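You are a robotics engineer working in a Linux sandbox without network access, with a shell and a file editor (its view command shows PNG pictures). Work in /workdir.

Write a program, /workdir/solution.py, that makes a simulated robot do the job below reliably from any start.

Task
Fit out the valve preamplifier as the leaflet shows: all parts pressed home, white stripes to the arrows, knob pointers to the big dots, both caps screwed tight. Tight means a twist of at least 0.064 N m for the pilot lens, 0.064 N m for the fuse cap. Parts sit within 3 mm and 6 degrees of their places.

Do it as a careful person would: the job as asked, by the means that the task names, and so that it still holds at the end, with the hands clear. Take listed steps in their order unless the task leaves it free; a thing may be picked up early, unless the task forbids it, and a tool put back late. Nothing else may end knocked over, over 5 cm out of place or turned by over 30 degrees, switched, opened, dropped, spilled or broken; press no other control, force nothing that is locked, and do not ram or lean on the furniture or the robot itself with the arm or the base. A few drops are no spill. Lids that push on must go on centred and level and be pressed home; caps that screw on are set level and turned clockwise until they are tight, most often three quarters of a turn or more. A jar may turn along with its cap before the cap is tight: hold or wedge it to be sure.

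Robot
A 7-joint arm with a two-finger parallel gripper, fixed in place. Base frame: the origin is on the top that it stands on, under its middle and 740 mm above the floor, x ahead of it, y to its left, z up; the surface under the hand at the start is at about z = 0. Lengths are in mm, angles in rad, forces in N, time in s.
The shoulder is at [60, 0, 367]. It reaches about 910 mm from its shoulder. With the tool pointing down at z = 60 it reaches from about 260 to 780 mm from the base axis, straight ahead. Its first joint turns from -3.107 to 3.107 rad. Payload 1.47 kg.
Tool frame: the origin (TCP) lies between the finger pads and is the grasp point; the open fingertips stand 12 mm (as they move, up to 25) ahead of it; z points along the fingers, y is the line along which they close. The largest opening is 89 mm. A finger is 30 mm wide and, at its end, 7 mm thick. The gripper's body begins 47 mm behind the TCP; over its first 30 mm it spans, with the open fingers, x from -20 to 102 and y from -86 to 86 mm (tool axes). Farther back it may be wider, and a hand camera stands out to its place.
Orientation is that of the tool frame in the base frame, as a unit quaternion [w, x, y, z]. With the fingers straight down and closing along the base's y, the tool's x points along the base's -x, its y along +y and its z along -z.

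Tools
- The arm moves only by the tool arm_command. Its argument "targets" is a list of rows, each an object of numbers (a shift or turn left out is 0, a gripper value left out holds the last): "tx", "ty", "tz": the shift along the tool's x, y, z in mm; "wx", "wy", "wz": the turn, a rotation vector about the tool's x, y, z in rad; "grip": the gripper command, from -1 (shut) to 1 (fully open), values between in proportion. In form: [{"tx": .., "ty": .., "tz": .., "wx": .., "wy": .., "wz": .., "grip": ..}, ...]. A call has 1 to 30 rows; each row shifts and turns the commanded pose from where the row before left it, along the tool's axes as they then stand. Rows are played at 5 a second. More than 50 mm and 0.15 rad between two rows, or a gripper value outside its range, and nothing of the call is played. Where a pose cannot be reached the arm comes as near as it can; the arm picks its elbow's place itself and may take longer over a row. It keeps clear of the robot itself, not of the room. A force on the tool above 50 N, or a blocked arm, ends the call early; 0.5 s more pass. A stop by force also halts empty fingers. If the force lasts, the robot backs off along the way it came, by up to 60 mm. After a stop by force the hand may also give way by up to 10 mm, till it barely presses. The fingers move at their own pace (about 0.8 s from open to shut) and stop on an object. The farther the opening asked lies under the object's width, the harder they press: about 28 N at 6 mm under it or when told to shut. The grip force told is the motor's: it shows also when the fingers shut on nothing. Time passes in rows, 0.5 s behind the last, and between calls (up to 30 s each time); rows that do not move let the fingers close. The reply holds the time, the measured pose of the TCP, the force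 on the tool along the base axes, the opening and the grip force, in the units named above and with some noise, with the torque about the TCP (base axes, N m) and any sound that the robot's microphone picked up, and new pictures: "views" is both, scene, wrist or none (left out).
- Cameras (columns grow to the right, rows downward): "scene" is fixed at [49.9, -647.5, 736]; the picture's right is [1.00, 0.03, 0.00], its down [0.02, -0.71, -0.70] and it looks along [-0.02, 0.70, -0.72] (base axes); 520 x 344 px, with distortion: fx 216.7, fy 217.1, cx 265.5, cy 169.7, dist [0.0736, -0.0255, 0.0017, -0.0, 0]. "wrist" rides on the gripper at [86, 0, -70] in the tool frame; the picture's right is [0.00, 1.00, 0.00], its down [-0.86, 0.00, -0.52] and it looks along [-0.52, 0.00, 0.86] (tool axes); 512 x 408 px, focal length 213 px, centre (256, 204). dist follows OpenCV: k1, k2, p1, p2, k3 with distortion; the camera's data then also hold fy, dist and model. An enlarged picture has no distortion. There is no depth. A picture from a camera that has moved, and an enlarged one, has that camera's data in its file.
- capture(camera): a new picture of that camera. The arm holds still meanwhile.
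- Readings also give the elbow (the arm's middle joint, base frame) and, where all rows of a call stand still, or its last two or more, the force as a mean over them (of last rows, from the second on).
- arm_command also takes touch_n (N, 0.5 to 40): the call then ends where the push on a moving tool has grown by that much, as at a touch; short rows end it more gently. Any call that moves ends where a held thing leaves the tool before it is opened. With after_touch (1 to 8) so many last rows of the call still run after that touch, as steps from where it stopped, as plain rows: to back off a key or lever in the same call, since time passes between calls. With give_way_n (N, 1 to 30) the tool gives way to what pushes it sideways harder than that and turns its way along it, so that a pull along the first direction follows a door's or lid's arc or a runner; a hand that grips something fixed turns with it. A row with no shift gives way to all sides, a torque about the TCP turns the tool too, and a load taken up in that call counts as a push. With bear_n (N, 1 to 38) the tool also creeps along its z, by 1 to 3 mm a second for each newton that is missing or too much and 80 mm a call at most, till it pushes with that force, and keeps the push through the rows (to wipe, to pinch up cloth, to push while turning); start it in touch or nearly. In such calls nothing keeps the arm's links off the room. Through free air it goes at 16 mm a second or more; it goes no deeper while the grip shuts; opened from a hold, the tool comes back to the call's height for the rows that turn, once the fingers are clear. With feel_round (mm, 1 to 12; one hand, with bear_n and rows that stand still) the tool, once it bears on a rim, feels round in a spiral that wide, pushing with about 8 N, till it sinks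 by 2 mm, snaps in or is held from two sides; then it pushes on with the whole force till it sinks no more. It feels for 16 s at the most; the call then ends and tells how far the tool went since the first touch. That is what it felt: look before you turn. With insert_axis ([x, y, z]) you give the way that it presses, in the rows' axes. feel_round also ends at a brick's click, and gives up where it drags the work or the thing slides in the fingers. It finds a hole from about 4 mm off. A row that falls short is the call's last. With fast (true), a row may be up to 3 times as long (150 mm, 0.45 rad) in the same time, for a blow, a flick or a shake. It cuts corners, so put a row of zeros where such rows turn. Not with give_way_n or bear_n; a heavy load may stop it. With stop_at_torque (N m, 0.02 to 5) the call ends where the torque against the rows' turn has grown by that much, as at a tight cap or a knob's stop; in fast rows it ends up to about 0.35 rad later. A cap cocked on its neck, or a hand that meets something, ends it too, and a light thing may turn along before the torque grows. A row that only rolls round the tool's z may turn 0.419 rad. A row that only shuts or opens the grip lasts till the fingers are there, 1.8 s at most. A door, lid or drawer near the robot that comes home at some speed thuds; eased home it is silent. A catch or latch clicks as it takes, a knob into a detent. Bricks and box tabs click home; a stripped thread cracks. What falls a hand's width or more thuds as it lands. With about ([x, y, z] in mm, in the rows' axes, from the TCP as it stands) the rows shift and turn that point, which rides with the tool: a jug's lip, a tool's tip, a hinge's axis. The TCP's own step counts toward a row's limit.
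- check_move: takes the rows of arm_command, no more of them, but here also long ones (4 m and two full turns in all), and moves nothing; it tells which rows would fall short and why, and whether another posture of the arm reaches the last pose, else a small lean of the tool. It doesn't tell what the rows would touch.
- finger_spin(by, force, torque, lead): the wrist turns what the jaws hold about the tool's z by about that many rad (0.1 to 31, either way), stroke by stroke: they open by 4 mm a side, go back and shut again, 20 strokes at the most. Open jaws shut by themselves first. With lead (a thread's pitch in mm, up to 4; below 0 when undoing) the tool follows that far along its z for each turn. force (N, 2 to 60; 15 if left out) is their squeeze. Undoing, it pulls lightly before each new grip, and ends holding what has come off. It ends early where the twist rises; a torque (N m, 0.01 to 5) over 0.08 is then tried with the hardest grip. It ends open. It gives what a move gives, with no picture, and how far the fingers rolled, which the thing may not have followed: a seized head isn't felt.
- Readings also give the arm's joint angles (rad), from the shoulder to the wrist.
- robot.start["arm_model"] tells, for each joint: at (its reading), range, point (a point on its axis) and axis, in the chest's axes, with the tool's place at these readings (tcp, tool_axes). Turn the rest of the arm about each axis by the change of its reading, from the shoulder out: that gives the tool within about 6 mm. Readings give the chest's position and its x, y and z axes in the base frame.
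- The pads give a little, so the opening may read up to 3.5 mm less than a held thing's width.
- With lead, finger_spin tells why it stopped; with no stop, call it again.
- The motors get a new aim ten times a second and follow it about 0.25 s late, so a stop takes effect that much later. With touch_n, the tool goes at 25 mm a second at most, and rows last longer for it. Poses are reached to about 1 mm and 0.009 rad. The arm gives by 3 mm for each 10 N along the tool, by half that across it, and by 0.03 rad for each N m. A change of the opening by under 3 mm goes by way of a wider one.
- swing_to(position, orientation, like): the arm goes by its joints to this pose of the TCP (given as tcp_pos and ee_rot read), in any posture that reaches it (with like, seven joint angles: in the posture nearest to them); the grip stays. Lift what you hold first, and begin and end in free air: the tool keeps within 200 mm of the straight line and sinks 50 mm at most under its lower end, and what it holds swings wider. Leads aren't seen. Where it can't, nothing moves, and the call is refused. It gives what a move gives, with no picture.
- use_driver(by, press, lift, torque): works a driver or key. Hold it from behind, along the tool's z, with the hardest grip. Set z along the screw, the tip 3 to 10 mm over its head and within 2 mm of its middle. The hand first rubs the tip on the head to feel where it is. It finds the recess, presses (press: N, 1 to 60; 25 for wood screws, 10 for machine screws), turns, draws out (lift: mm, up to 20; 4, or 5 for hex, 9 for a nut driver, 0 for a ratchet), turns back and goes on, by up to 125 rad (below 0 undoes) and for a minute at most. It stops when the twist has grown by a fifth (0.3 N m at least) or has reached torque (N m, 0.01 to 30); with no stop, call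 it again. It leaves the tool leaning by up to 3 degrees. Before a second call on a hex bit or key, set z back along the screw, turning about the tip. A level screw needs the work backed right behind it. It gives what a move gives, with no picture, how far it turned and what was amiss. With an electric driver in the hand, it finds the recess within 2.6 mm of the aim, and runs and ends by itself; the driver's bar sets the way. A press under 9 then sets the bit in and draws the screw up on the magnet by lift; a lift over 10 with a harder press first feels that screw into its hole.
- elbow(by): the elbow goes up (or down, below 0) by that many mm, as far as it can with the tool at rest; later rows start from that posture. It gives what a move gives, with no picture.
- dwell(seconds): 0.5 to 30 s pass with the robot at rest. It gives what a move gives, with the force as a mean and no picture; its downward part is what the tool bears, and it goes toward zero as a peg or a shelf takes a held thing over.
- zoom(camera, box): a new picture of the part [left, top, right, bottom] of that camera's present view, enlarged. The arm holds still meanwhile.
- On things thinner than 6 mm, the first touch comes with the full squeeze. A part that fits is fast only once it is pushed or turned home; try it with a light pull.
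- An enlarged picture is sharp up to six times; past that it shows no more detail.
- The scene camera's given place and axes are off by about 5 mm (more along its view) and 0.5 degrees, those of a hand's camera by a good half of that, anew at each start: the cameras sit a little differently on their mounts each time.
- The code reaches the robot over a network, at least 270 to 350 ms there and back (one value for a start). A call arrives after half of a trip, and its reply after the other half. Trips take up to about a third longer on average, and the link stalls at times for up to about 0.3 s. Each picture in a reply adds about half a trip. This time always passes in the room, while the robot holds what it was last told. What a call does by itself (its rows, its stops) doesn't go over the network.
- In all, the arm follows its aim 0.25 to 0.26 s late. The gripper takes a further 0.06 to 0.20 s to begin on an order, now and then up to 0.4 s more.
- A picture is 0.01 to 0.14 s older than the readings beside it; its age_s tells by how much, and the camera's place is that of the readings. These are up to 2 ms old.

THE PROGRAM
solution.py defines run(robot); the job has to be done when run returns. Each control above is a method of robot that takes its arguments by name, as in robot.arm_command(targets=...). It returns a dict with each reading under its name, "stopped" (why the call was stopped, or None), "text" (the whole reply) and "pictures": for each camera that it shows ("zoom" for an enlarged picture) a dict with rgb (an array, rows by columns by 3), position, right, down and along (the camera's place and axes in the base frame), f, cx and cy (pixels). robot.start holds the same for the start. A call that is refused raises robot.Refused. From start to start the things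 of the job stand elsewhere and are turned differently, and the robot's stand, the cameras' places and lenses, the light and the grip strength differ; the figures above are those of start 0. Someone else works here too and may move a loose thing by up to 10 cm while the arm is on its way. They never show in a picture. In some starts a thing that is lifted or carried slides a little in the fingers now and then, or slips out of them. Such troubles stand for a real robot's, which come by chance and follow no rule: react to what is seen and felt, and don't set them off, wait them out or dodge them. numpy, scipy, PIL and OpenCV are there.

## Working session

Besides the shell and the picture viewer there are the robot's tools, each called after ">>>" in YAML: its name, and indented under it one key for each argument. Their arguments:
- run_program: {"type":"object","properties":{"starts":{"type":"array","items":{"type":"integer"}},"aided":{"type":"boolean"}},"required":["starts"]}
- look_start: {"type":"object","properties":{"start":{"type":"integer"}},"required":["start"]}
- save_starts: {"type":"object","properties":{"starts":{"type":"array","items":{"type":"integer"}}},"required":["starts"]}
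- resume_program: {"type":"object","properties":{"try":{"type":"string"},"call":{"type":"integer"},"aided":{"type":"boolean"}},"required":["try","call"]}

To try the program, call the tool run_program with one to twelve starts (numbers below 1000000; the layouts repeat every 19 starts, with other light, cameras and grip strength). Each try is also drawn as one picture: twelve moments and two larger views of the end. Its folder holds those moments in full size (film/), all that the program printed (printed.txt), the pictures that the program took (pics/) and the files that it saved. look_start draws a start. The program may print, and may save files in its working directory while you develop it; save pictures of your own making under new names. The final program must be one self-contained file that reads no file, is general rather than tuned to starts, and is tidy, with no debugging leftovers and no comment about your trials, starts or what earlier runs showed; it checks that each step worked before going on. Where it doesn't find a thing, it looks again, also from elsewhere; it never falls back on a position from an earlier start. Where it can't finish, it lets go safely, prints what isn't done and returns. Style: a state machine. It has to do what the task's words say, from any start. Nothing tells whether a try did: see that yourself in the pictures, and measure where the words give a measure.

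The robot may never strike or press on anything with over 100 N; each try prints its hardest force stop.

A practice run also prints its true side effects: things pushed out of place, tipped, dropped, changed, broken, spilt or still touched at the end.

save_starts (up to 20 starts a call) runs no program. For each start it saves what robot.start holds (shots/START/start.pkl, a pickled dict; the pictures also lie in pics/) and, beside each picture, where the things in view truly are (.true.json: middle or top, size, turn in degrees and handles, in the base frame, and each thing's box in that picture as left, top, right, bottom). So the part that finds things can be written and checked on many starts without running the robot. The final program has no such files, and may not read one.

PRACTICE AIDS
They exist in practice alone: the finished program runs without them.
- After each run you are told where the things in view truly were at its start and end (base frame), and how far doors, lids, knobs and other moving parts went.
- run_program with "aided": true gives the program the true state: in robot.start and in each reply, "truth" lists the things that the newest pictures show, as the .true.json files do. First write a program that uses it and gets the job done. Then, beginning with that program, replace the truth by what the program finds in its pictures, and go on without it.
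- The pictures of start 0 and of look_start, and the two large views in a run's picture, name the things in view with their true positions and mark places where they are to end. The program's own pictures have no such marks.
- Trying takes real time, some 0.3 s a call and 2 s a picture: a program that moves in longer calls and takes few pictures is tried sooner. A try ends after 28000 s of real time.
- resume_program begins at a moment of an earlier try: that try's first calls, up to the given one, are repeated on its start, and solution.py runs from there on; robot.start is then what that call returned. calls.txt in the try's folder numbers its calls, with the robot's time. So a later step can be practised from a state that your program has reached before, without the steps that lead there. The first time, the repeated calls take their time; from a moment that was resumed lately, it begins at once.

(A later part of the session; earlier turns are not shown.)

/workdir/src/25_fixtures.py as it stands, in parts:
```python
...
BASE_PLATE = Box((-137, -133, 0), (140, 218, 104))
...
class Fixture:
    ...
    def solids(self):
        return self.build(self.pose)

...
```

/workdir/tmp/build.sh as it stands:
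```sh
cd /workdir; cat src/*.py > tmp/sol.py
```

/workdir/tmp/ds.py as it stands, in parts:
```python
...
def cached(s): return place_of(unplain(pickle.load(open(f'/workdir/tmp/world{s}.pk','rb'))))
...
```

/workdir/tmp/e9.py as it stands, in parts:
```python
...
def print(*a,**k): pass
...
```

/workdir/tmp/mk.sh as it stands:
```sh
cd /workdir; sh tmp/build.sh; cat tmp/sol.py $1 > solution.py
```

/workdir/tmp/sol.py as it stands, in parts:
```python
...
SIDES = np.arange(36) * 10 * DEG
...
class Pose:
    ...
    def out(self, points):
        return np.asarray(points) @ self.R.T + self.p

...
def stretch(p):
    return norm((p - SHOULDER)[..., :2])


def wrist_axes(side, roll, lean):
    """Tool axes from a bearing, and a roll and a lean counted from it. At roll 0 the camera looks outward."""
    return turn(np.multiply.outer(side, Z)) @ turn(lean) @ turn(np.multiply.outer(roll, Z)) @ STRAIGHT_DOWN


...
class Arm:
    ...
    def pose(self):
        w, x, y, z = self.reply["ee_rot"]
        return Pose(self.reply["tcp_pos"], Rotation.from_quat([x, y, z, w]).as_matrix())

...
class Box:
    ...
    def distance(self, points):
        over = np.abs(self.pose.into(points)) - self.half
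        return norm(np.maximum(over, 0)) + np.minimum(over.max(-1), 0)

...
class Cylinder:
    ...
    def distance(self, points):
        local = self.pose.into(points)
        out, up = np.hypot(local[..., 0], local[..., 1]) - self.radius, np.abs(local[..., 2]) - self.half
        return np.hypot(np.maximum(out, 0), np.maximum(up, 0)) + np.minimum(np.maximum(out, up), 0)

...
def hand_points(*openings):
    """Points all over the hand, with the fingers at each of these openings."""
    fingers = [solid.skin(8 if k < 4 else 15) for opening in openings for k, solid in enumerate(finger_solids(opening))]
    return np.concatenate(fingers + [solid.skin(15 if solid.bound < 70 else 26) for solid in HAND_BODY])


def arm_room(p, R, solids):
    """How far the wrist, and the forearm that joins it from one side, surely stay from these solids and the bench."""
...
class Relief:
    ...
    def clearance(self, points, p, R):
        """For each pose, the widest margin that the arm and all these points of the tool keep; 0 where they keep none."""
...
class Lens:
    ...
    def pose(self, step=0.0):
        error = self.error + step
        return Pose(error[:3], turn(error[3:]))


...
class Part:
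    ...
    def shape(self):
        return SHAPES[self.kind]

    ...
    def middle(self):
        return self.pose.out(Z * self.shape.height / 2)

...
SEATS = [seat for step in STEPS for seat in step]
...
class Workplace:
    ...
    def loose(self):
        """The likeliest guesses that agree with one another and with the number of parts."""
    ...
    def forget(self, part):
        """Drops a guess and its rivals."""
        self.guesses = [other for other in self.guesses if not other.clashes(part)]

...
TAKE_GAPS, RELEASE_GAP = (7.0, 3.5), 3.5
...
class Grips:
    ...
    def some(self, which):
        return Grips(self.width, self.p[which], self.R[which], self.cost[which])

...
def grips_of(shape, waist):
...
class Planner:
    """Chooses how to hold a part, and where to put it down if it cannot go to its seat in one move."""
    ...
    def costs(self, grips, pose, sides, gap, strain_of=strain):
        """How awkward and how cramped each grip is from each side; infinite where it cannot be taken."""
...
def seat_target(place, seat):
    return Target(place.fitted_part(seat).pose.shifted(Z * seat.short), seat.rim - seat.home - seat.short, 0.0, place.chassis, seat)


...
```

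```bash
cd /workdir; cat src/65_eye.py; cat tmp/t55.py; cat tmp/t48.py; cat tmp/ds.py
```

```text
# ------------------------------------------------------------ finding things out

SWEEPS = ([(420, 90, 10, np.linspace(-115, 95, 11)), (330, 270, 0, np.linspace(115, -95, 8))],
          [(420, 270, 10, np.linspace(-95, 115, 11)), (330, 90, 0, np.linspace(95, -115, 8))])
WHOLE_VIEW = (0, 0, 512, 408)
LEAST_MERIT, CLEAR_MARK = 0.11, 0.3
SLIDES = np.array(list(product(range(-6, 15), range(-4, 5), np.arange(-15, 16, 3) * DEG)))


def of_the_bench(pictures):
    return [picture for picture in pictures if strangeness(picture.tints()[::8, ::8]).mean() < 0.95]


def is_real(part, share):
    """Whether enough of its edges were met; the few of a thin part are often met by chance."""
    return share > (0.3 if part.shape.radius > 4 else 0.58)


def with_mark(part, pictures, screens, most=np.pi):
    """The part, turned by so much at most to where these pictures show its mark, and how clearly they do."""
    angle, clearness = find_mark(part, pictures, screens) if part.shape.mark else (0.0, 1.0)
    return (part.turned(angle), clearness) if clearness > 0.2 and abs(angle) <= most else (part, 0.0)


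class Eye:
    """Answers questions about the workplace from pictures."""

    def __init__(self, pilot):
        self.pilot, self.place, self.arm = pilot, pilot.place, pilot.arm
        self.close_pictures = []

    def views(self, point, count, radius, distance, slants, screens=(), earlier=(), side=0 * Z):
        """Pictures of a place from several sides."""
        pictures = list(earlier)
        for _ in range(count):
            picture = self.pilot.view(point, radius, distance, slants, apart_from(pictures, point, side), screens)
            pictures += [picture] * (picture is not None)
        return pictures

    def survey(self):
        """Finds the chassis, the furniture and the parts, and how the camera sits; tells whether the chassis is there."""
        place, pictures = self.place, []
        for rounds in SWEEPS:
            pictures += self.pilot.sweep(rounds)
            chassis = Fixture(CHASSIS_MARKS, chassis_solids, Pose())
            chassis = chassis.spotted(pictures, Chart(SHOULDER + X * 100, 800, 5.0), np.arange(0, 360, 4) * DEG)
            if calibrate(chassis, pictures):
                break
        else:
            return False
        place.chassis, place.chassis_home = chassis, chassis.pose
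        measure_bench_tint(pictures, chassis.pose)
        pictures = of_the_bench(pictures)
        place.take_stock(pictures)
        place.guesses = place.search(pictures, list(SHAPES), chassis.pose.p, 650)
        middle, close = chassis.pose.out(Z * 60), []
        for distance in (330, 200, 260, 200, 330, 220):
            close = self.views(middle, 1, 120 + distance / 4, distance, (0.35, 0.7), earlier=close)
        calibrate(chassis, close + pictures)
        print("survey", place.chassis.pose.p.round(1), "%.1f" % (heading_of(place.chassis.pose.R[:, 0]) / DEG), len(place.loose()), self.pilot.lens.error.round(3))  # DEBUG
        LOG.append(("world", world_of(place), self.pilot.lens))  # DEBUG
        return True

    def identify(self, guess, pictures, screens):
        """The part that close pictures show at the place of a guess; None if they show none."""
        kinds, clues = list(filter(self.place.missing, SHAPES)), [Clues(picture.reduced(guess.middle, 1.3), []) for picture in pictures]
        found = self.place.search(pictures, kinds, guess.middle, 22, guess.fallen, 1) + [polish(guess, clues, (3, 1.5, 0.75))]
        found = sorted((part for part in found if part.merit > LEAST_MERIT), key=lambda part: -part.merit)[:4]
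        fits = [refine(part, pictures, screens) for part in found]
        print(" identify", guess.kind, guess.middle.round(), "%.2f:" % guess.merit, [(part.kind, "%.2f" % part.merit, "%.2f" % share) for part, share in fits])  # DEBUG
        return max((fit for fit in fits if is_real(*fit)), key=lambda fit: fit[0].merit * fit[1], default=[None])[0]

    def study(self, guess):
        """What really is at the place of a guess, seen from close by, with its mark if that shows; None if nothing is."""
        screens, radius = self.place.screens(guess), 45 + 0.4 * guess.shape.height
        slants = (0.6, 0.85) if guess.shape.has_pins and guess.stands else (0.45, 0.7)
        pictures = self.views(guess.middle, 2, radius, 230, slants, screens)
        part = self.identify(guess, pictures, screens) if pictures else None
        if part is None:
            LOG.append(("nothing", guess, pictures, TRUTH[0]))  # DEBUG
            return None
        for more in (0, 1, 1, 1):
            pictures = self.views(part.middle, more, radius, 230, slants, screens, pictures)
            part, clearness = with_mark(refine(part, pictures, screens)[0], pictures, screens)
            if clearness > CLEAR_MARK:
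                break
        self.close_pictures = pictures
        print(" study", part.kind, part.middle.round(1), part.axis.round(2), "mark %.2f views %d" % (clearness, len(pictures)), off_truth(part))  # DEBUG
        return replace(part, marked=bool(clearness), sure=True, fallen=guess.fallen, moves=guess.moves)

    def seek(self, kind, point, radius):
        """Looks round a place for a part that has been moved or has fallen."""
        point, block = vec(point[0], point[1], 20), self.place.block_for(kind)
        if block and block.solids[0].distance(point) < 30:
            self.find_again(block)
        pictures = self.views(point, 3, radius + 40, 330, (0.25, 0.5), self.place.furniture())
        self.add_guesses(pictures, kind, point, radius)

    def seek_everywhere(self, kind, rounds):
        self.pilot.travel(sweep_pose(*rounds[0][:3], rounds[0][3][0]), FULL_OPENING)
        self.add_guesses(of_the_bench(self.pilot.sweep(rounds)), kind, self.place.chassis.pose.p, 700)

    def add_guesses(self, pictures, kind, point, radius):
        known = [part for part in self.place.loose() if part.sure]
        found = self.place.search(pictures, [kind], point, radius, fallen=True) if pictures else []
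        print(" seek", kind, point.round(), radius, [(part.middle.round().tolist(), round(float(part.merit), 2)) for part in sorted(found, key=lambda part: -part.merit)[:4]])  # DEBUG
        self.place.guesses += [replace(part, fallen=True) for part in found if part.merit > 0.07 and not any(map(part.clashes, known))]

    def still_there(self, part):
        """The part as a last picture from above it shows it; None if it is not as it was."""
        picture, screens = self.pilot.picture_of(part.middle, 25 + 0.5 * part.shape.height), self.place.screens(part)
        alone, share = refine(part, [picture], screens)
        turned, clearness = with_mark(alone, [picture], screens)
        LOG.append(("hover", part, self.close_pictures + [picture], TRUTH[0]))  # DEBUG
        print(" still there: share %.2f moved" % share, (alone.middle - part.middle).round(1), "mark %.1f %.2f" % (turned.pose.gap(alone.pose)[1] / DEG, clearness))  # DEBUG
        if share < 0.3 or norm(alone.middle - part.middle) > 3.5 or (clearness > 0.45 and turned.pose.gap(alone.pose)[1] > 15 * DEG):
            return None
        pictures = self.close_pictures + [picture]
        return with_mark(refine(part, pictures, screens, (1, 0.5))[0], pictures, screens, 10 * DEG)[0]

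    def stayed(self, fixture, load):
        """Whether a picture from where the hand is shows a fixture at its known place."""
        picture, below = self.pilot.picture(WHOLE_VIEW), fixture.pose.into(self.arm.pose.p)
        pose, share = settle(fixture.marks, fixture.pose, [picture], (3, 1.5, 0.8), [load] + self.place.solids())
        print(" fixture %.2f" % share, (pose.out(below) - self.arm.pose.p).round(1), end="")  # DEBUG
        return share > 0.6 and norm(pose.out(below) - self.arm.pose.p) < 1.3

    def find_again(self, fixture):
        """Measures a fixture's place anew; tells whether it was found."""
        middle = fixture.pose.out(Z * fixture.marks[0, 2])
        pictures = self.views(middle, 3, fixture.solids[0].bound + 70, 330, (0.2, 0.45))
        for widely in (False, True):
            seen = fixture.spotted(pictures, Chart(middle, 350, 4.0), np.arange(-60, 61, 3) * DEG) if widely else copy(fixture)
            screens = self.place.fitted_solids(seen.pose) if fixture is self.place.chassis else [part.solid for part in self.place.loose()]
            if seen.refit(pictures, (9, 6, 4, 3, 1.5, 0.8), screens):
                print(" found again", widely, (seen.pose.p - fixture.pose.p).round(1), "%.1f" % (seen.pose.gap(fixture.pose)[1] / DEG))  # DEBUG
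                fixture.pose = seen.pose
                return True
        print(" not found again")  # DEBUG
        return False

    def hand_picture(self, part):
        tool = self.arm.pose
        picture = self.pilot.picture_of(tool.out(part.middle), 20 + 0.55 * part.shape.height)
        picture.told = tool.inverse() @ picture.told
        LOG.append(("hand", part, picture, tool, TRUTH[0]))  # DEBUG
        return picture

    def in_hand(self, part):
        """How a part really sits between the fingers, from how it is thought to; both in the tool's frame."""
        picture, down = self.hand_picture(part), unit(-self.arm.pose.R[2] * vec(1, 0, 1))
        pivot, turns = part.pose.p + part.axis * dot(part.axis, 10 * Z - part.pose.p), turn(np.outer(SLIDES[:, 2], Y))
        feet = pivot + turns @ (part.pose.p - pivot) + SLIDES[:, :2] @ [down, np.cross(down, Y)]
        scores = agreements(part.shape, feet, turns @ part.axis, [Clues(picture.reduced(part.middle, 2.0), [])], 72)[0][:, 0]
        scores = scores * np.exp(-0.15 * norm(SLIDES / vec(14, 4, 0.26)))
        best, slack = scores.argmax(), vec(0.7, 0.1, 0.7, 0.002, 0.015, 0.002)
        pose, share = fit(part.shape.edges, part.pose, [picture], slack, (2, 1, 0.6))
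        print(" in hand: %.2f/%.2f" % (scores[best], scores[norm(SLIDES / vec(1, 1, 0.05)) < 1.5].max()), SLIDES[best].round(2), "share %.2f" % share, end="")  # DEBUG
        if scores[best] > 1.25 * scores[norm(SLIDES / vec(1, 1, 0.05)) < 1.5].max():
            slid, its_share = fit(part.shape.edges, Pose(feet[best], turns[best] @ part.pose.R), [picture], 2 * slack, (2, 1, 0.6))
            print(" SLID? %.2f" % its_share, end="")  # DEBUG
            pose = slid if its_share > share + 0.1 else pose
        seen = replace(part, pose=pose)
        turned, clearness = with_mark(seen, [picture], [], 25 * DEG) if part.shape.has_pins else (seen, 0.0)
        print(" moved", (pose.p - part.pose.p).round(1), "%.1f" % (pose.gap(part.pose)[1] / DEG), "mark %.1f %.2f" % (turned.pose.gap(pose)[1] / DEG, clearness), off_truth(replace(part, pose=self.arm.pose @ (turned if clearness > CLEAR_MARK else seen).pose)))  # DEBUG
        return turned if clearness > CLEAR_MARK else seen

    def inspect(self, seat):
        """The part in a seat, seen from more sides if the first picture leaves doubt; None if it does not show."""
        part = self.place.fitted_part(seat)
        radius, screens = 25 + 0.5 * part.shape.height, self.place.screens(part)
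        slants, side = ((0.6, 0.85), part.pose.R[:, 0]) if part.shape.has_pins else ((0.35, 0.6), 0 * Z)
        pictures = [self.pilot.picture_of(part.middle, radius)]
        for more, reaches in ((0, (2, 1)), (1, (2, 1)), (1, (8, 5, 3, 1.5, 0.8))):
            pictures = self.views(part.middle, more, radius, 230, slants, screens, pictures, side)
            pose, share = fit(part.shape.edges, part.pose, pictures, vec(0.7, 0.7, 6, 0.002, 0.002, 0), reaches, screens)
            seen, clearness = with_mark(replace(part, pose=pose), pictures, screens)
            shift, twist = part.pose.gap(seen.pose)
            print(" seated: share %.2f" % share, (pose.p - part.pose.p).round(1), "mark %.1f %.2f" % (twist / DEG, clearness), off_truth(part))  # DEBUG
            if share > 0.45 and clearness > CLEAR_MARK and shift < (4.5 if seat.screwed else 2) and twist < 3 * DEG:
                break
        LOG.append(("seated", part, pictures, TRUTH[0]))  # DEBUG
        return replace(seen, marked=bool(clearness > CLEAR_MARK)) if share > 0.35 else None
from t25 import *
for s in map(int,sys.argv[1:]):
    w=cached(s); w.chassis_home=w.chassis.pose; print(s,'lack',w.lack_of_room(w.chassis.pose))
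    for seat in SEATS:
        part=[p for p in w.loose() if p.kind==seat.kind][0]
        if stretch(w.fitted_part(seat).pose.p)<260:
            d=(Planner(w,part).plans([seat_target(w,seat)])+[None])[0]
            w.fitted.append(seat); pp=press_pose(w,w.fitted_part(seat)); w.fitted.pop()
            print(s,seat.name,'r%.0f'%stretch(w.fitted_part(seat).pose.p),desc(d,part),d and needs_flip(d.put.p,d.put.R),'press',pp is not None)
        w.forget(part); w.fitted.append(seat)
from ds import *
for s in map(int,sys.argv[1:]):
    w=cached(s); w.guesses=[]; T=chassis_true(s); out=[]
    for seat in SEATS:
        part=w.fitted_part(seat); P=Planner(w,part); t=seat_target(w,seat)
        c=min((P.put_costs(g,t,SIDES[::3])+g.cost[:,None]).min() for g in [(lambda g:g.some(np.argsort(g.cost)[:60]))(grips_of(part.shape,x)) for x in part.shape.waists[:1]])
        if c>1.5: out.append('%s %.1f r%.0f d%.0f'%(seat.name,c,stretch(part.pose.p),BASE_PLATE.distance(part.pose.p)))
        w.fitted.append(seat)
    r=[stretch(w.fitted_part(x).pose.p) for x in SEATS]
    print(s-19,w.chassis.pose.p[:2].round(),'%.0f'%(heading_of(w.chassis.pose.R[:,0])/DEG),'true',T.p[:2],'%.0f'%(heading_of(T.R[:,0])/DEG),'r %.0f..%.0f'%(min(r),max(r)),out,flush=True)
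import sys; sys.path.insert(0,'/workdir/tmp')
from dv import load, truth
from sol import *
import pickle,glob,time,os
np.set_printoptions(precision=2,suppress=True,legacy='1.25',linewidth=200)
def rundir(s): return glob.glob(f'/workdir/runs/01[34]_start{s}')[0]
def survey(s,cal=True):
    L=Lens(); f=f'/workdir/tmp/cal{s}.pk'
    if cal and os.path.exists(f): d=pickle.load(open(f,'rb')); L.error=d['error']; L.bench_tint=d.get('table_tint',d.get('bench_tint'))
    return [Picture(p,L,88.8) for p in load(rundir(s),('zoom',))]
def things(s):
    T={}
    for t in truth(s)+pickle.load(open(rundir(s)+'/truth.pk','rb')): T[(t['name'],tuple(np.round(np.array(t['centre'])/1)))]=t
    out=[]
    for t in T.values():
        if not any(o['name']==t['name'] and norm(np.subtract(o['centre'],t['centre']))<8 for o in out): out.append(t)
    return out
def chassis_true(s):
    t=[t for t in things(s) if 'chassis' in t['name']][0]; return upright([*t['centre'][:2],0],t['yaw']*DEG)
def gam(i,g=.6): return np.ascontiguousarray((255*(i[:,:,::-1]/255.)**g).astype(np.uint8))
NAMES={'tall glass valve':['power valve'],'rectifier glass valve':['rectifier'],'short glass valve':['pre valve'],'valve shield':['shield'],'input transformer':['input transformer'],'output transformer':['output transformer'],'pointer knob':['black knob','red knob'],'pilot bulb':['bulb'],'cartridge fuse':['fuse'],'pilot lens':['lens'],'fuse cap':['fuse cap']}
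def crop(part,P,k=0,size=110,scr=(),draw=True):
    m=part.middle; V=[p for p in P if p.inside(p.project(m),15) and not hidden(m,p.camera.p,scr)]
    if not V: return np.zeros((size,size,3),np.uint8)
    V.sort(key=lambda p:-p.scale(m)); p=V[min(k,len(V)-1)]; u=p.project(m); h=p.scale(m)*max(part.shape.height*.65,25); z=size/2/h
    M=np.array([[z,0,size/2-z*u[0]],[0,z,size/2-z*u[1]]]); im=gam(cv2.warpAffine(p.rgb,M,(size,size),flags=cv2.INTER_CUBIC))
    if draw:
        e=p.project(part.pose.out(part.shape.edges(part.pose.into(p.camera.p),3)[0]))@M[:,:2].T+M[:,2]
        for q in e.round().astype(int):
            if 0<=q[0]<size and 0<=q[1]<size: im[q[1],q[0]]=(0,255,255)
    return im
def label(im,t):
    cv2.putText(im,t,(1,10),0,.36,(0,0,0),3); cv2.putText(im,t,(1,10),0,.36,(255,255,255),1); return im
def sheet(ims,cols,f='/workdir/tmp/a.png'):
    ims=list(ims)
    while len(ims)%cols: ims.append(ims[0]*0)
    cv2.imwrite(f,np.vstack([np.hstack(ims[i:i+cols]) for i in range(0,len(ims),cols)]))
def unplain(o,L=None):
    if isinstance(o,dict):
        if o.get('cls')=='Lens' and L is not None: return L
        d={k:unplain(v,L) for k,v in o.items() if k!='cls'}
        if 'cls' not in o: return d
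        x=globals()[o['cls']].__new__(globals()[o['cls']]); x.__dict__.update(d); return x
    if isinstance(o,list): return [unplain(v,L) for v in o]
    return o
def logof(d):
    o=pickle.load(open(d+'/log.pk','rb')); g=unplain(o,unplain(o['lens'])); w=Workplace(); q=g['place']
    blk=lambda m,p:Fixture(m,lambda at:[Box((-m[:,0].max(),-m[:,1].max(),0),m[:,:3].max(0),at)],p)
    w.chassis=Fixture(CHASSIS_MARKS,chassis_solids,q['chassis']); w.rack=blk(RACK_MARKS,q['rack']); w.stand=blk(STAND_MARKS,q['stand']); w.leaflet=q['leaflet']; w.guesses=q['guesses']; w.bare=q['bare']; w.bench=q['bench']; w.chart=Chart(q['chassis'].p,720,4.0)
    return g,w
def plain(o):
    if isinstance(o,dict): return {k:plain(v) for k,v in o.items()}
    if isinstance(o,(list,tuple)): return [plain(v) for v in o]
    if isinstance(o,(Pose,Part,Picture,Lens)): return dict(plain(o.__dict__),cls=type(o).__name__)
    return o
def place_of(q):
    w=Workplace()
    blk=lambda m,p:Fixture(m,lambda at:[Box((-m[:,0].max(),-m[:,1].max(),0),m[:,:3].max(0),at)],p)
    w.chassis=Fixture(CHASSIS_MARKS,chassis_solids,q['chassis']); w.rack=blk(RACK_MARKS,q['rack']); w.stand=blk(STAND_MARKS,q['stand']); w.leaflet=q['leaflet']; w.guesses=q['guesses']; w.bare=q['bare']; w.bench=q['bench']; w.chart=Chart(q['chassis'].p,720,4.0)
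    return w
def cached(s): return place_of(unplain(pickle.load(open(f'/workdir/tmp/world{s}.pk','rb'))))
def stream(d):
    with open(d+'/log.pk','rb') as f:
        while True:
            try: yield unplain(pickle.load(f))
            except EOFError: return
def overlay(pic,part,size=200,pose=None):
    im=gam(pic.rgb); pose=pose or part.pose
    e=pic.project(pose.out(part.shape.edges(pose.into(pic.camera.p),2)[0]))
    k=size/im.shape[0]; im=cv2.resize(im,None,fx=k,fy=k,interpolation=cv2.INTER_AREA)
    for q in ((e+.5)*k-.5).round().astype(int):
        if 0<=q[0]<im.shape[1] and 0<=q[1]<im.shape[0]: im[q[1],q[0]]=(0,255,255)
    return im
```

```bash
cd /workdir; export OMP_NUM_THREADS=1 OPENBLAS_NUM_THREADS=1; sh tmp/build.sh; cat > tmp/t56.py <<'E'
from ds import *
for s,name in ((30,'fuse cap'),(21,'fuse cap'),(32,'fuse cap'),(29,'pilot lens')):
    w=cached(s); w.chassis_home=w.chassis.pose
    for seat in SEATS:
        part=[p for p in w.loose() if p.kind==seat.kind][0]
        if seat.name==name:
            P=Planner(w,part); t=seat_target(w,seat); print(s-19,name,t.pose.p.round(),'r%.0f'%stretch(t.pose.p),'plate %.0f'%BASE_PLATE.distance(t.pose.p),'take',P.take_cost, part.middle.round())
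            for waist in part.shape.waists:
                g=grips_of(part.shape,waist); up=g.R[:,2,2]<-.997; g=g.some(up)
                c=P.costs(g,t.pose,SIDES,RELEASE_GAP,strain_with_flip); print(' upright grips z',g.p[:,2].round(1),'costs',c.min(1).round(1))
                relief, hand, spun = P.relief(t.pose), hand_points(round(g.width + 9)), wrist_axes(0.0, SIDES, 0 * Z)
                k=np.argmax(g.p[:,2]); p=np.tile(t.pose.out(g.p[k]-4*Z),(36,1))
                print(' clear',relief.clearance(hand,p,spun).astype(int)); print(' arm',arm_room(p,spun,relief.tall).round())
                for i in range(0,36,3):
                    pts=p[i]+hand@spun[i].T; d=[(so.distance(pts).min(),j) for j,so in enumerate(P.solids)]; m=min(d); so=P.solids[m[1]]
                    print('   roll',i*10,'%.0f'%m[0],type(so).__name__,so.pose.p.round(),hand[so.distance(pts).argmin()].round())
                print(' takes upright', [ (gr.R[:,2,2]<-.997).sum() for gr,_,_ in P.takes])
        w.forget(part); w.fitted.append(seat)
E
python3 tmp/t56.py; grep -n "ROBOT_SOLIDS\|BASE_PLATE" src/25_fixtures.py; grep -n "lens\|fuse cap" src/30_parts.py
```

```text
11 fuse cap [184. 167.  70.] r208 plate 44 take 0.47527870997095073 [225. -20.  12.]
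 upright grips z [38.  33.  29.5 27.5 24.  22.5 17.  12.  40.5 35.  19.  15.5 31.  42.  26. ] costs [0.9 0.9 1.5 1.5 1.5 1.5 1.5 1.5 0.9 0.9 1.5 1.5 1.5 0.9 1.5]
 clear [8 8 8 8 8 8 8 8 8 8 8 8 8 8 8 8 8 8 8 8 8 8 8 8 8 8 8 8 8 8 8 8 8 8 8 8]
 arm [inf inf inf inf inf inf inf inf inf inf inf inf inf inf inf inf inf inf inf inf inf inf inf inf inf inf inf inf inf inf inf inf inf inf inf inf]
   roll 0 12 Cylinder [184. 167.  65.] [  0. -16.  25.]
   roll 30 12 Cylinder [184. 167.  65.] [  0. -16.  25.]
   roll 60 12 Cylinder [184. 167.  65.] [  0. -16.  25.]
   roll 90 12 Cylinder [184. 167.  65.] [  0. -16.  25.]
   roll 120 12 Cylinder [184. 167.  65.] [  0. -16.  25.]
   roll 150 12 Cylinder [184. 167.  65.] [  0. -16.  25.]
   roll 180 12 Cylinder [184. 167.  65.] [  0. -16.  25.]
   roll 210 12 Cylinder [184. 167.  65.] [  0. -16.  25.]
   roll 240 12 Cylinder [184. 167.  65.] [  0. -16.  25.]
   roll 270 12 Cylinder [184. 167.  65.] [  0. -16.  25.]
   roll 300 12 Cylinder [184. 167.  65.] [  0. -16.  25.]
   roll 330 12 Cylinder [184. 167.  65.] [  0. -16.  25.]
 takes upright [0]
2 fuse cap [183. 222.  70.] r254 plate 44 take 0.4014905838262962 [ 57. 256.  12.]
 upright grips z [38.  33.  29.5 27.5 24.  22.5 17.  12.  40.5 35.  19.  15.5 31.  42.  26. ] costs [0.1 0.1 0.7 0.8 0.8 0.8 0.8 0.8 0.1 0.1 0.8 0.8 0.7 0.1 0.8]
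 clear [8 8 8 8 8 8 8 8 8 8 8 8 8 8 8 8 8 8 8 8 8 8 8 8 8 8 8 8 8 8 8 8 8 8 8 8]
 arm [57. 57. 57. 57. 57. 57. 57. 57. 57. 57. 57. 57. 57. 57. 57. 57. 57. 57. 57. 57. 57. 57. 57. 57. 57. 57. 57. 57. 57. 57. 57. 57. 57. 57. 57. 57.]
   roll 0 12 Cylinder [183. 222.  65.] [  0. -16.  25.]
   roll 30 12 Cylinder [183. 222.  65.] [  0. -16.  25.]
   roll 60 12 Cylinder [183. 222.  65.] [  0. -16.  25.]
   roll 90 12 Cylinder [183. 222.  65.] [  0. -16.  25.]
   roll 120 12 Cylinder [183. 222.  65.] [  0. -16.  25.]
   roll 150 12 Cylinder [183. 222.  65.] [  0. -16.  25.]
   roll 180 12 Cylinder [183. 222.  65.] [  0. -16.  25.]
   roll 210 12 Cylinder [183. 222.  65.] [  0. -16.  25.]
   roll 240 12 Cylinder [183. 222.  65.] [  0. -16.  25.]
   roll 270 12 Cylinder [183. 222.  65.] [  0. -16.  25.]
   roll 300 12 Cylinder [183. 222.  65.] [  0. -16.  25.]
   roll 330 12 Cylinder [183. 222.  65.] [  0. -16.  25.]
 takes upright [0]
13 fuse cap [208. 205.  70.] r253 plate 68 take 0.9871358864209997 [193. 136.  12.]
 upright grips z [38.  33.  29.5 27.5 24.  22.5 17.  12.  40.5 35.  19.  15.5 31.  42.  26. ] costs [0.1 0.1 0.8 0.8 0.8 0.8 0.8 0.8 0.1 0.1 0.8 0.8 0.8 0.1 0.8]
 clear [8 8 8 8 8 8 8 8 8 8 8 8 8 8 8 8 8 8 8 8 8 8 8 8 8 8 8 8 8 8 8 8 8 8 8 8]
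 arm [60. 60. 60. 60. 60. 60. 60. 60. 60. 60. 60. 60. 60. 60. 60. 60. 60. 60. 60. 60. 60. 60. 60. 60. 60. 60. 60. 60. 60. 60. 60. 60. 60. 60. 60. 60.]
   roll 0 12 Cylinder [208. 205.  65.] [  0. -16.  25.]
   roll 30 12 Cylinder [208. 205.  65.] [  0. -16.  25.]
   roll 60 12 Cylinder [208. 205.  65.] [  0. -16.  25.]
   roll 90 12 Cylinder [208. 205.  65.] [  0. -16.  25.]
   roll 120 12 Cylinder [208. 205.  65.] [  0. -16.  25.]
   roll 150 12 Cylinder [208. 205.  65.] [  0. -16.  25.]
   roll 180 12 Cylinder [208. 205.  65.] [  0. -16.  25.]
   roll 210 12 Cylinder [208. 205.  65.] [  0. -16.  25.]
   roll 240 12 Cylinder [208. 205.  65.] [  0. -16.  25.]
   roll 270 12 Cylinder [208. 205.  65.] [  0. -16.  25.]
   roll 300 12 Cylinder [208. 205.  65.] [  0. -16.  25.]
   roll 330 12 Cylinder [208. 205.  65.] [  0. -16.  25.]
 takes upright [0]
10 pilot lens [242. 171.  62.] r249 plate 102 take 0.3640668945578307 [  74. -179.   16.]
 upright grips z [35.3 31.7 30.3 26.7 24.3 19.3 15.7 12.  39.3 34.  28.  39.  23.  43. ] costs [0.3 0.8 0.8 0.8 0.8 0.8 inf inf 0.3 0.3 0.8 0.3 0.8 0.3]
 clear [8 8 8 8 8 8 8 8 8 8 8 8 8 8 8 8 8 8 8 8 8 8 8 8 8 8 8 8 8 8 8 8 8 8 8 8]
 arm [67. 67. 67. 67. 67. 67. 67. 67. 67. 67. 67. 67. 67. 67. 67. 67. 67. 67. 67. 67. 67. 67. 67. 67. 67. 67. 67. 67. 67. 67. 67. 67. 67. 67. 67. 67.]
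   roll 0 11 Cylinder [242. 171.  62.] [  0. -17.  25.]
   roll 30 11 Cylinder [242. 171.  62.] [  0. -17.  25.]
   roll 60 11 Cylinder [242. 171.  62.] [ 0. 17. 25.]
   roll 90 11 Cylinder [242. 171.  62.] [  0. -17.  25.]
   roll 120 5 Cylinder [296. 219.  91.] [-12. -49. -27.]
   roll 150 6 Cylinder [296. 219.  91.] [ 12. -49. -27.]
   roll 180 11 Cylinder [242. 171.  62.] [  0. -17.  25.]
   roll 210 11 Cylinder [242. 171.  62.] [  0. -17.  25.]
   roll 240 11 Cylinder [242. 171.  62.] [  0. -17.  25.]
   roll 270 11 Cylinder [242. 171.  62.] [  0. -17.  25.]
   roll 300 5 Cylinder [296. 219.  91.] [ 12.  49. -27.]
   roll 330 6 Cylinder [296. 219.  91.] [-12.  49. -27.]
 takes upright [0]
42:BASE_PLATE = Box((-137, -133, 0), (140, 218, 104))
43:ROBOT_SOLIDS = [BASE_PLATE, Cylinder(75, 0, 480), Cylinder(52, 0, 900, Pose((-95, 160, 0)))]
138:    "lens": Shape([(0, 0), (12.6, 0), (12.6, 17.5), (12.2, 17.5), (12.2, 24), (10, 28.3), (5.5, 31.2), (0, 32)],
141:    "fuse cap": Shape([(0, 0), (11.6, 0), (11.6, 22.8), (10.4, 24), (0, 24)], [(11.6, 0), (10.4, 24)],
```

```bash
cd /workdir; tail -30 runs/021_start59/debug.txt | cut -c1-220; cat tmp/t25.py
```

```text
 study fuse cap [ 27.7 499.9  12. ] [-0.  0.  1.] merit 0.70 share 0.68 mark 1.00 views 2 
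 plan 1.3 [ 28. 499.   0.] slant 0 gap 7.0 w 23.0
 still there: share 0.88 moved [ 0.5 -0.3  0. ]
 take miss [ 0.4  0.5 -0.3] width 22.7 force [-0.3 -0.1 -1.6] 27.7
 in hand: 0.89/0.89 [-1.  0.  0.]  share 0.98 moved [-0.4  0.  -0.5] 0.2 
 trim [-0. -0.] [-0. -0.] [-0. -0.] [-0. -0.] [-0. -0.] put [-0.2  0.2  0.5] [0.2 0.2 0.2] False
== fuse cap t 1779
 study fuse cap [ 26.8 499.1  12.1] [0. 0. 1.] merit 0.69 share 0.66 mark 1.00 views 2 
 straighten [0.258, 0.339, 0.948, 2.793, -0.34, -0.049, -1.557] -> [1.422, -0.333, 0.035, 2.168, 0.012, 1.309, -1.168]
 plan 1.3 [ 28. 499.   0.] slant 0 gap 7.0 w 23.0
 still there: share 0.88 moved [-0.3  0.1 -0. ]
 take miss [ 1.1 -1.   0.1] width 22.5 force [-1.   0.1  0.4] 27.9
 in hand: 0.87/0.87 [0. 0. 0.]  share 0.98 moved [-0.2 -0.  -0.3] 0.1 
 trim [ 0.9 -0.4] [-0.7 -0.6] [ 0.1 -1. ] [-0.4  0.7] [-0.5  0.9] put [ 0.4 -0.   0.6] [-0.4  0.2  0.3] False
== fuse cap t 1834
 study fuse cap [ 27.4 499.1  12. ] [-0. -0.  1.] merit 0.70 share 0.61 mark 1.00 views 2 
 straighten [0.241, 0.333, 0.988, 2.801, -0.194, -0.047, -1.684] -> [1.415, -0.335, 0.037, 2.169, 0.009, 1.307, -1.168]
 plan 1.3 [ 28. 499.   0.] slant 0 gap 7.0 w 23.0
 still there: share 0.85 moved [ 0.8 -0.1  0. ]
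 take miss [-0.5 -1.1 -1.1] width 23.0 force [0.3 1.  0.7] 28.0
 in hand: 0.74/0.74 [1. 0. 0.]  share 0.60 moved [ 0. -0.  0.] 0.0 
 trim [-0.3  0.2] [-0.3  0.2] [-0.3  0.2] [-0.3  0.2] [-0.3  0.2] put [ 0.4  1.1 -0.1] [ 0.3 -0.7  0.1] False
== fuse cap t 1884
 study fuse cap [ 27.5 500.   12.1] [-0.  0.  1.] merit 0.68 share 0.64 mark 1.00 views 2 
 plan 1.3 [ 28. 499.   0.] slant 0 gap 7.0 w 23.0
 still there: share 0.81 moved [-0.1 -0.5  0. ]
 take miss [-0.   0.4  0.3] width 22.3 force [ 0.5 -0.6 -0.4] 27.7
 in hand: 0.82/0.82 [0. 0. 0.]  share 0.60 moved [-0.1 -0.  -0.1] 0.1 
 trim [0.5 0.4] [-0.3  0.4] [ 1. -1.] [-0.3  0.7] [-0.2  0.7] put [-0.7 -0.3  0.3] [-0.5  0.7 -0.2] False
Not done: fuse cap
from ds import *
def desc(pl,part):
    if pl is None: return '-'
    g=part.pose.inverse()@pl.take; r,l=wrist_parts(pl.take.p,pl.take.R); r2,l2=wrist_parts(pl.put.p,pl.put.R)
    return '%.1f(sl%.0f c%.0f)'%(pl.cost,angle_between(g.R[:,2],-Z)/DEG*np.sign(g.R[2,0]),contact_length([x for x in part.shape.waists if 2*x[0]==pl.width][0],g))
def layout(s,verbose=True):
    w=cached(s); out=[]
    for seat in SEATS:
        t0=time.time(); res=[]
        for part in [p for p in w.loose() if p.kind==seat.kind]:
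            if not part.stands and part.axis[2]<.9: part.pose=Pose(part.pose.p,axes_from(part.axis,Z))
            P=Planner(w,part); f=lambda T:(P.plans(T)+[None])[0]
            d=f([seat_target(w,seat)]); st=ly=None
            if d is None or d.cost>1.5: st=f(P.standing_targets())
            if d is None and st is None: ly=f(P.lying_targets())
            res.append((min([x.cost for x in (d,st,ly) if x]+[99]),part,d,st,ly))
            if res[-1][0]<1.5: break
        if not res: print(s,seat.name,'NO PART'); w.fitted.append(seat); continue
        c,part,d,st,ly=min(res,key=lambda r:r[0])
        if verbose or c>2: print(s,seat.name,part.middle.round(),'r%.0f'%stretch(part.middle),'up' if part.stands else 'ly%.0f'%(wrap(heading_of(-part.axis)-bearing(part.middle))/DEG),desc(d,part),desc(st,part),desc(ly,part),'%.1fs'%(time.time()-t0))
        w.forget(part); w.fitted.append(seat)
if __name__=='__main__':
    for s in sys.argv[2:]: layout(int(s),sys.argv[1]=='v')
```

```bash
cd /workdir
sh tmp/mk.sh tmp/dbg.py; cat tmp/dbg.py; python3 -c "import ast;ast.parse(open('solution.py').read())"
```

```text
import pickle,time,traceback
LOG=[]; TRUTH=[None]
np.set_printoptions(suppress=True,legacy='1.25')
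def plain(o):
    if isinstance(o,dict): return {k:plain(v) for k,v in o.items()}
    if isinstance(o,(list,tuple)): return [plain(v) for v in o]
    if isinstance(o,(Pose,Part,Picture,Lens)): return dict(plain(o.__dict__),cls=type(o).__name__)
    return o
def world_of(w):
    return dict(chassis=w.chassis.pose,rack=w.rack and w.rack.pose,stand=w.stand and w.stand.pose,leaflet=w.leaflet,guesses=list(w.guesses),bare=w.bare,bench=w.bench,fitted=[SEATS.index(s) for s in w.fitted])
def off_truth(part):
    T=[t for t in TRUTH[0] or [] if 'centre' in t and abs(max(t['size'])-max(part.shape.height,2*part.shape.radius))<2.6]
    if not T: return ''
    t=min(T,key=lambda t:norm(t['centre']-part.middle)); yaw=heading_of(part.pose.R[:,0])/DEG+(-90 if 'knob' in part.kind else 90)
    return 'TRUE%s tilt %d/%d'%((t['centre']-part.middle).round(1),t.get('tilt',-1),round(angle_between(part.axis,Z)/DEG))+(' yaw %.1f'%((t['yaw']-yaw+180)%360-180) if part.shape.mark and part.stands else '')
_out=None; _print=print
def print(*a,**k):
    global _out
    if _out is None: _out=open('debug.txt','w')
    _print(*a,file=_out,**k); _out.flush()
    if LOG:
        with open('log.pk','ab') as f:
            while LOG: pickle.dump(plain(LOG.pop(0)),f)
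class Watched:
    def __init__(s,robot): s.robot=robot; s.start=robot.start; s.Refused=robot.Refused; s.t0=time.time(); s.n=0; s.text=open('texts.txt','w')
    def __getattr__(s,name):
        def f(**k):
            s.n+=1
            if time.time()-s.t0>3900: raise RuntimeError('watchdog')
            r=getattr(s.robot,name)(**k)
            if r.get('truth') is not None: TRUTH[0]=r['truth']
            t=r['text']; extra=[l for l in t.split('\n') if not l.startswith(('t:','tcp_pos','ee_rot','ft_force','moment','width','grip_force','joint angles','elbow','chest','mean force'))]
            s.text.write('%d %s %s %s %s %s %s | %s\n'%(s.n,name,r.get('t'),r.get('tcp_pos'),r.get('ft_force'),r.get('width'),r.get('joint angles'),' '.join(extra)[:400])); s.text.flush()
            return r
        return f
def run(robot):
    job=Job(Watched(robot))
    try: job.run()
    except Exception:
        print(traceback.format_exc()); _print(traceback.format_exc()[-300:])
    _print('fitted',len(job.place.fitted),'t',job.arm.reply['t'],'cpu %.0f'%time.process_time(),'MB',__import__('resource').getrusage(0).ru_maxrss//1024)
```

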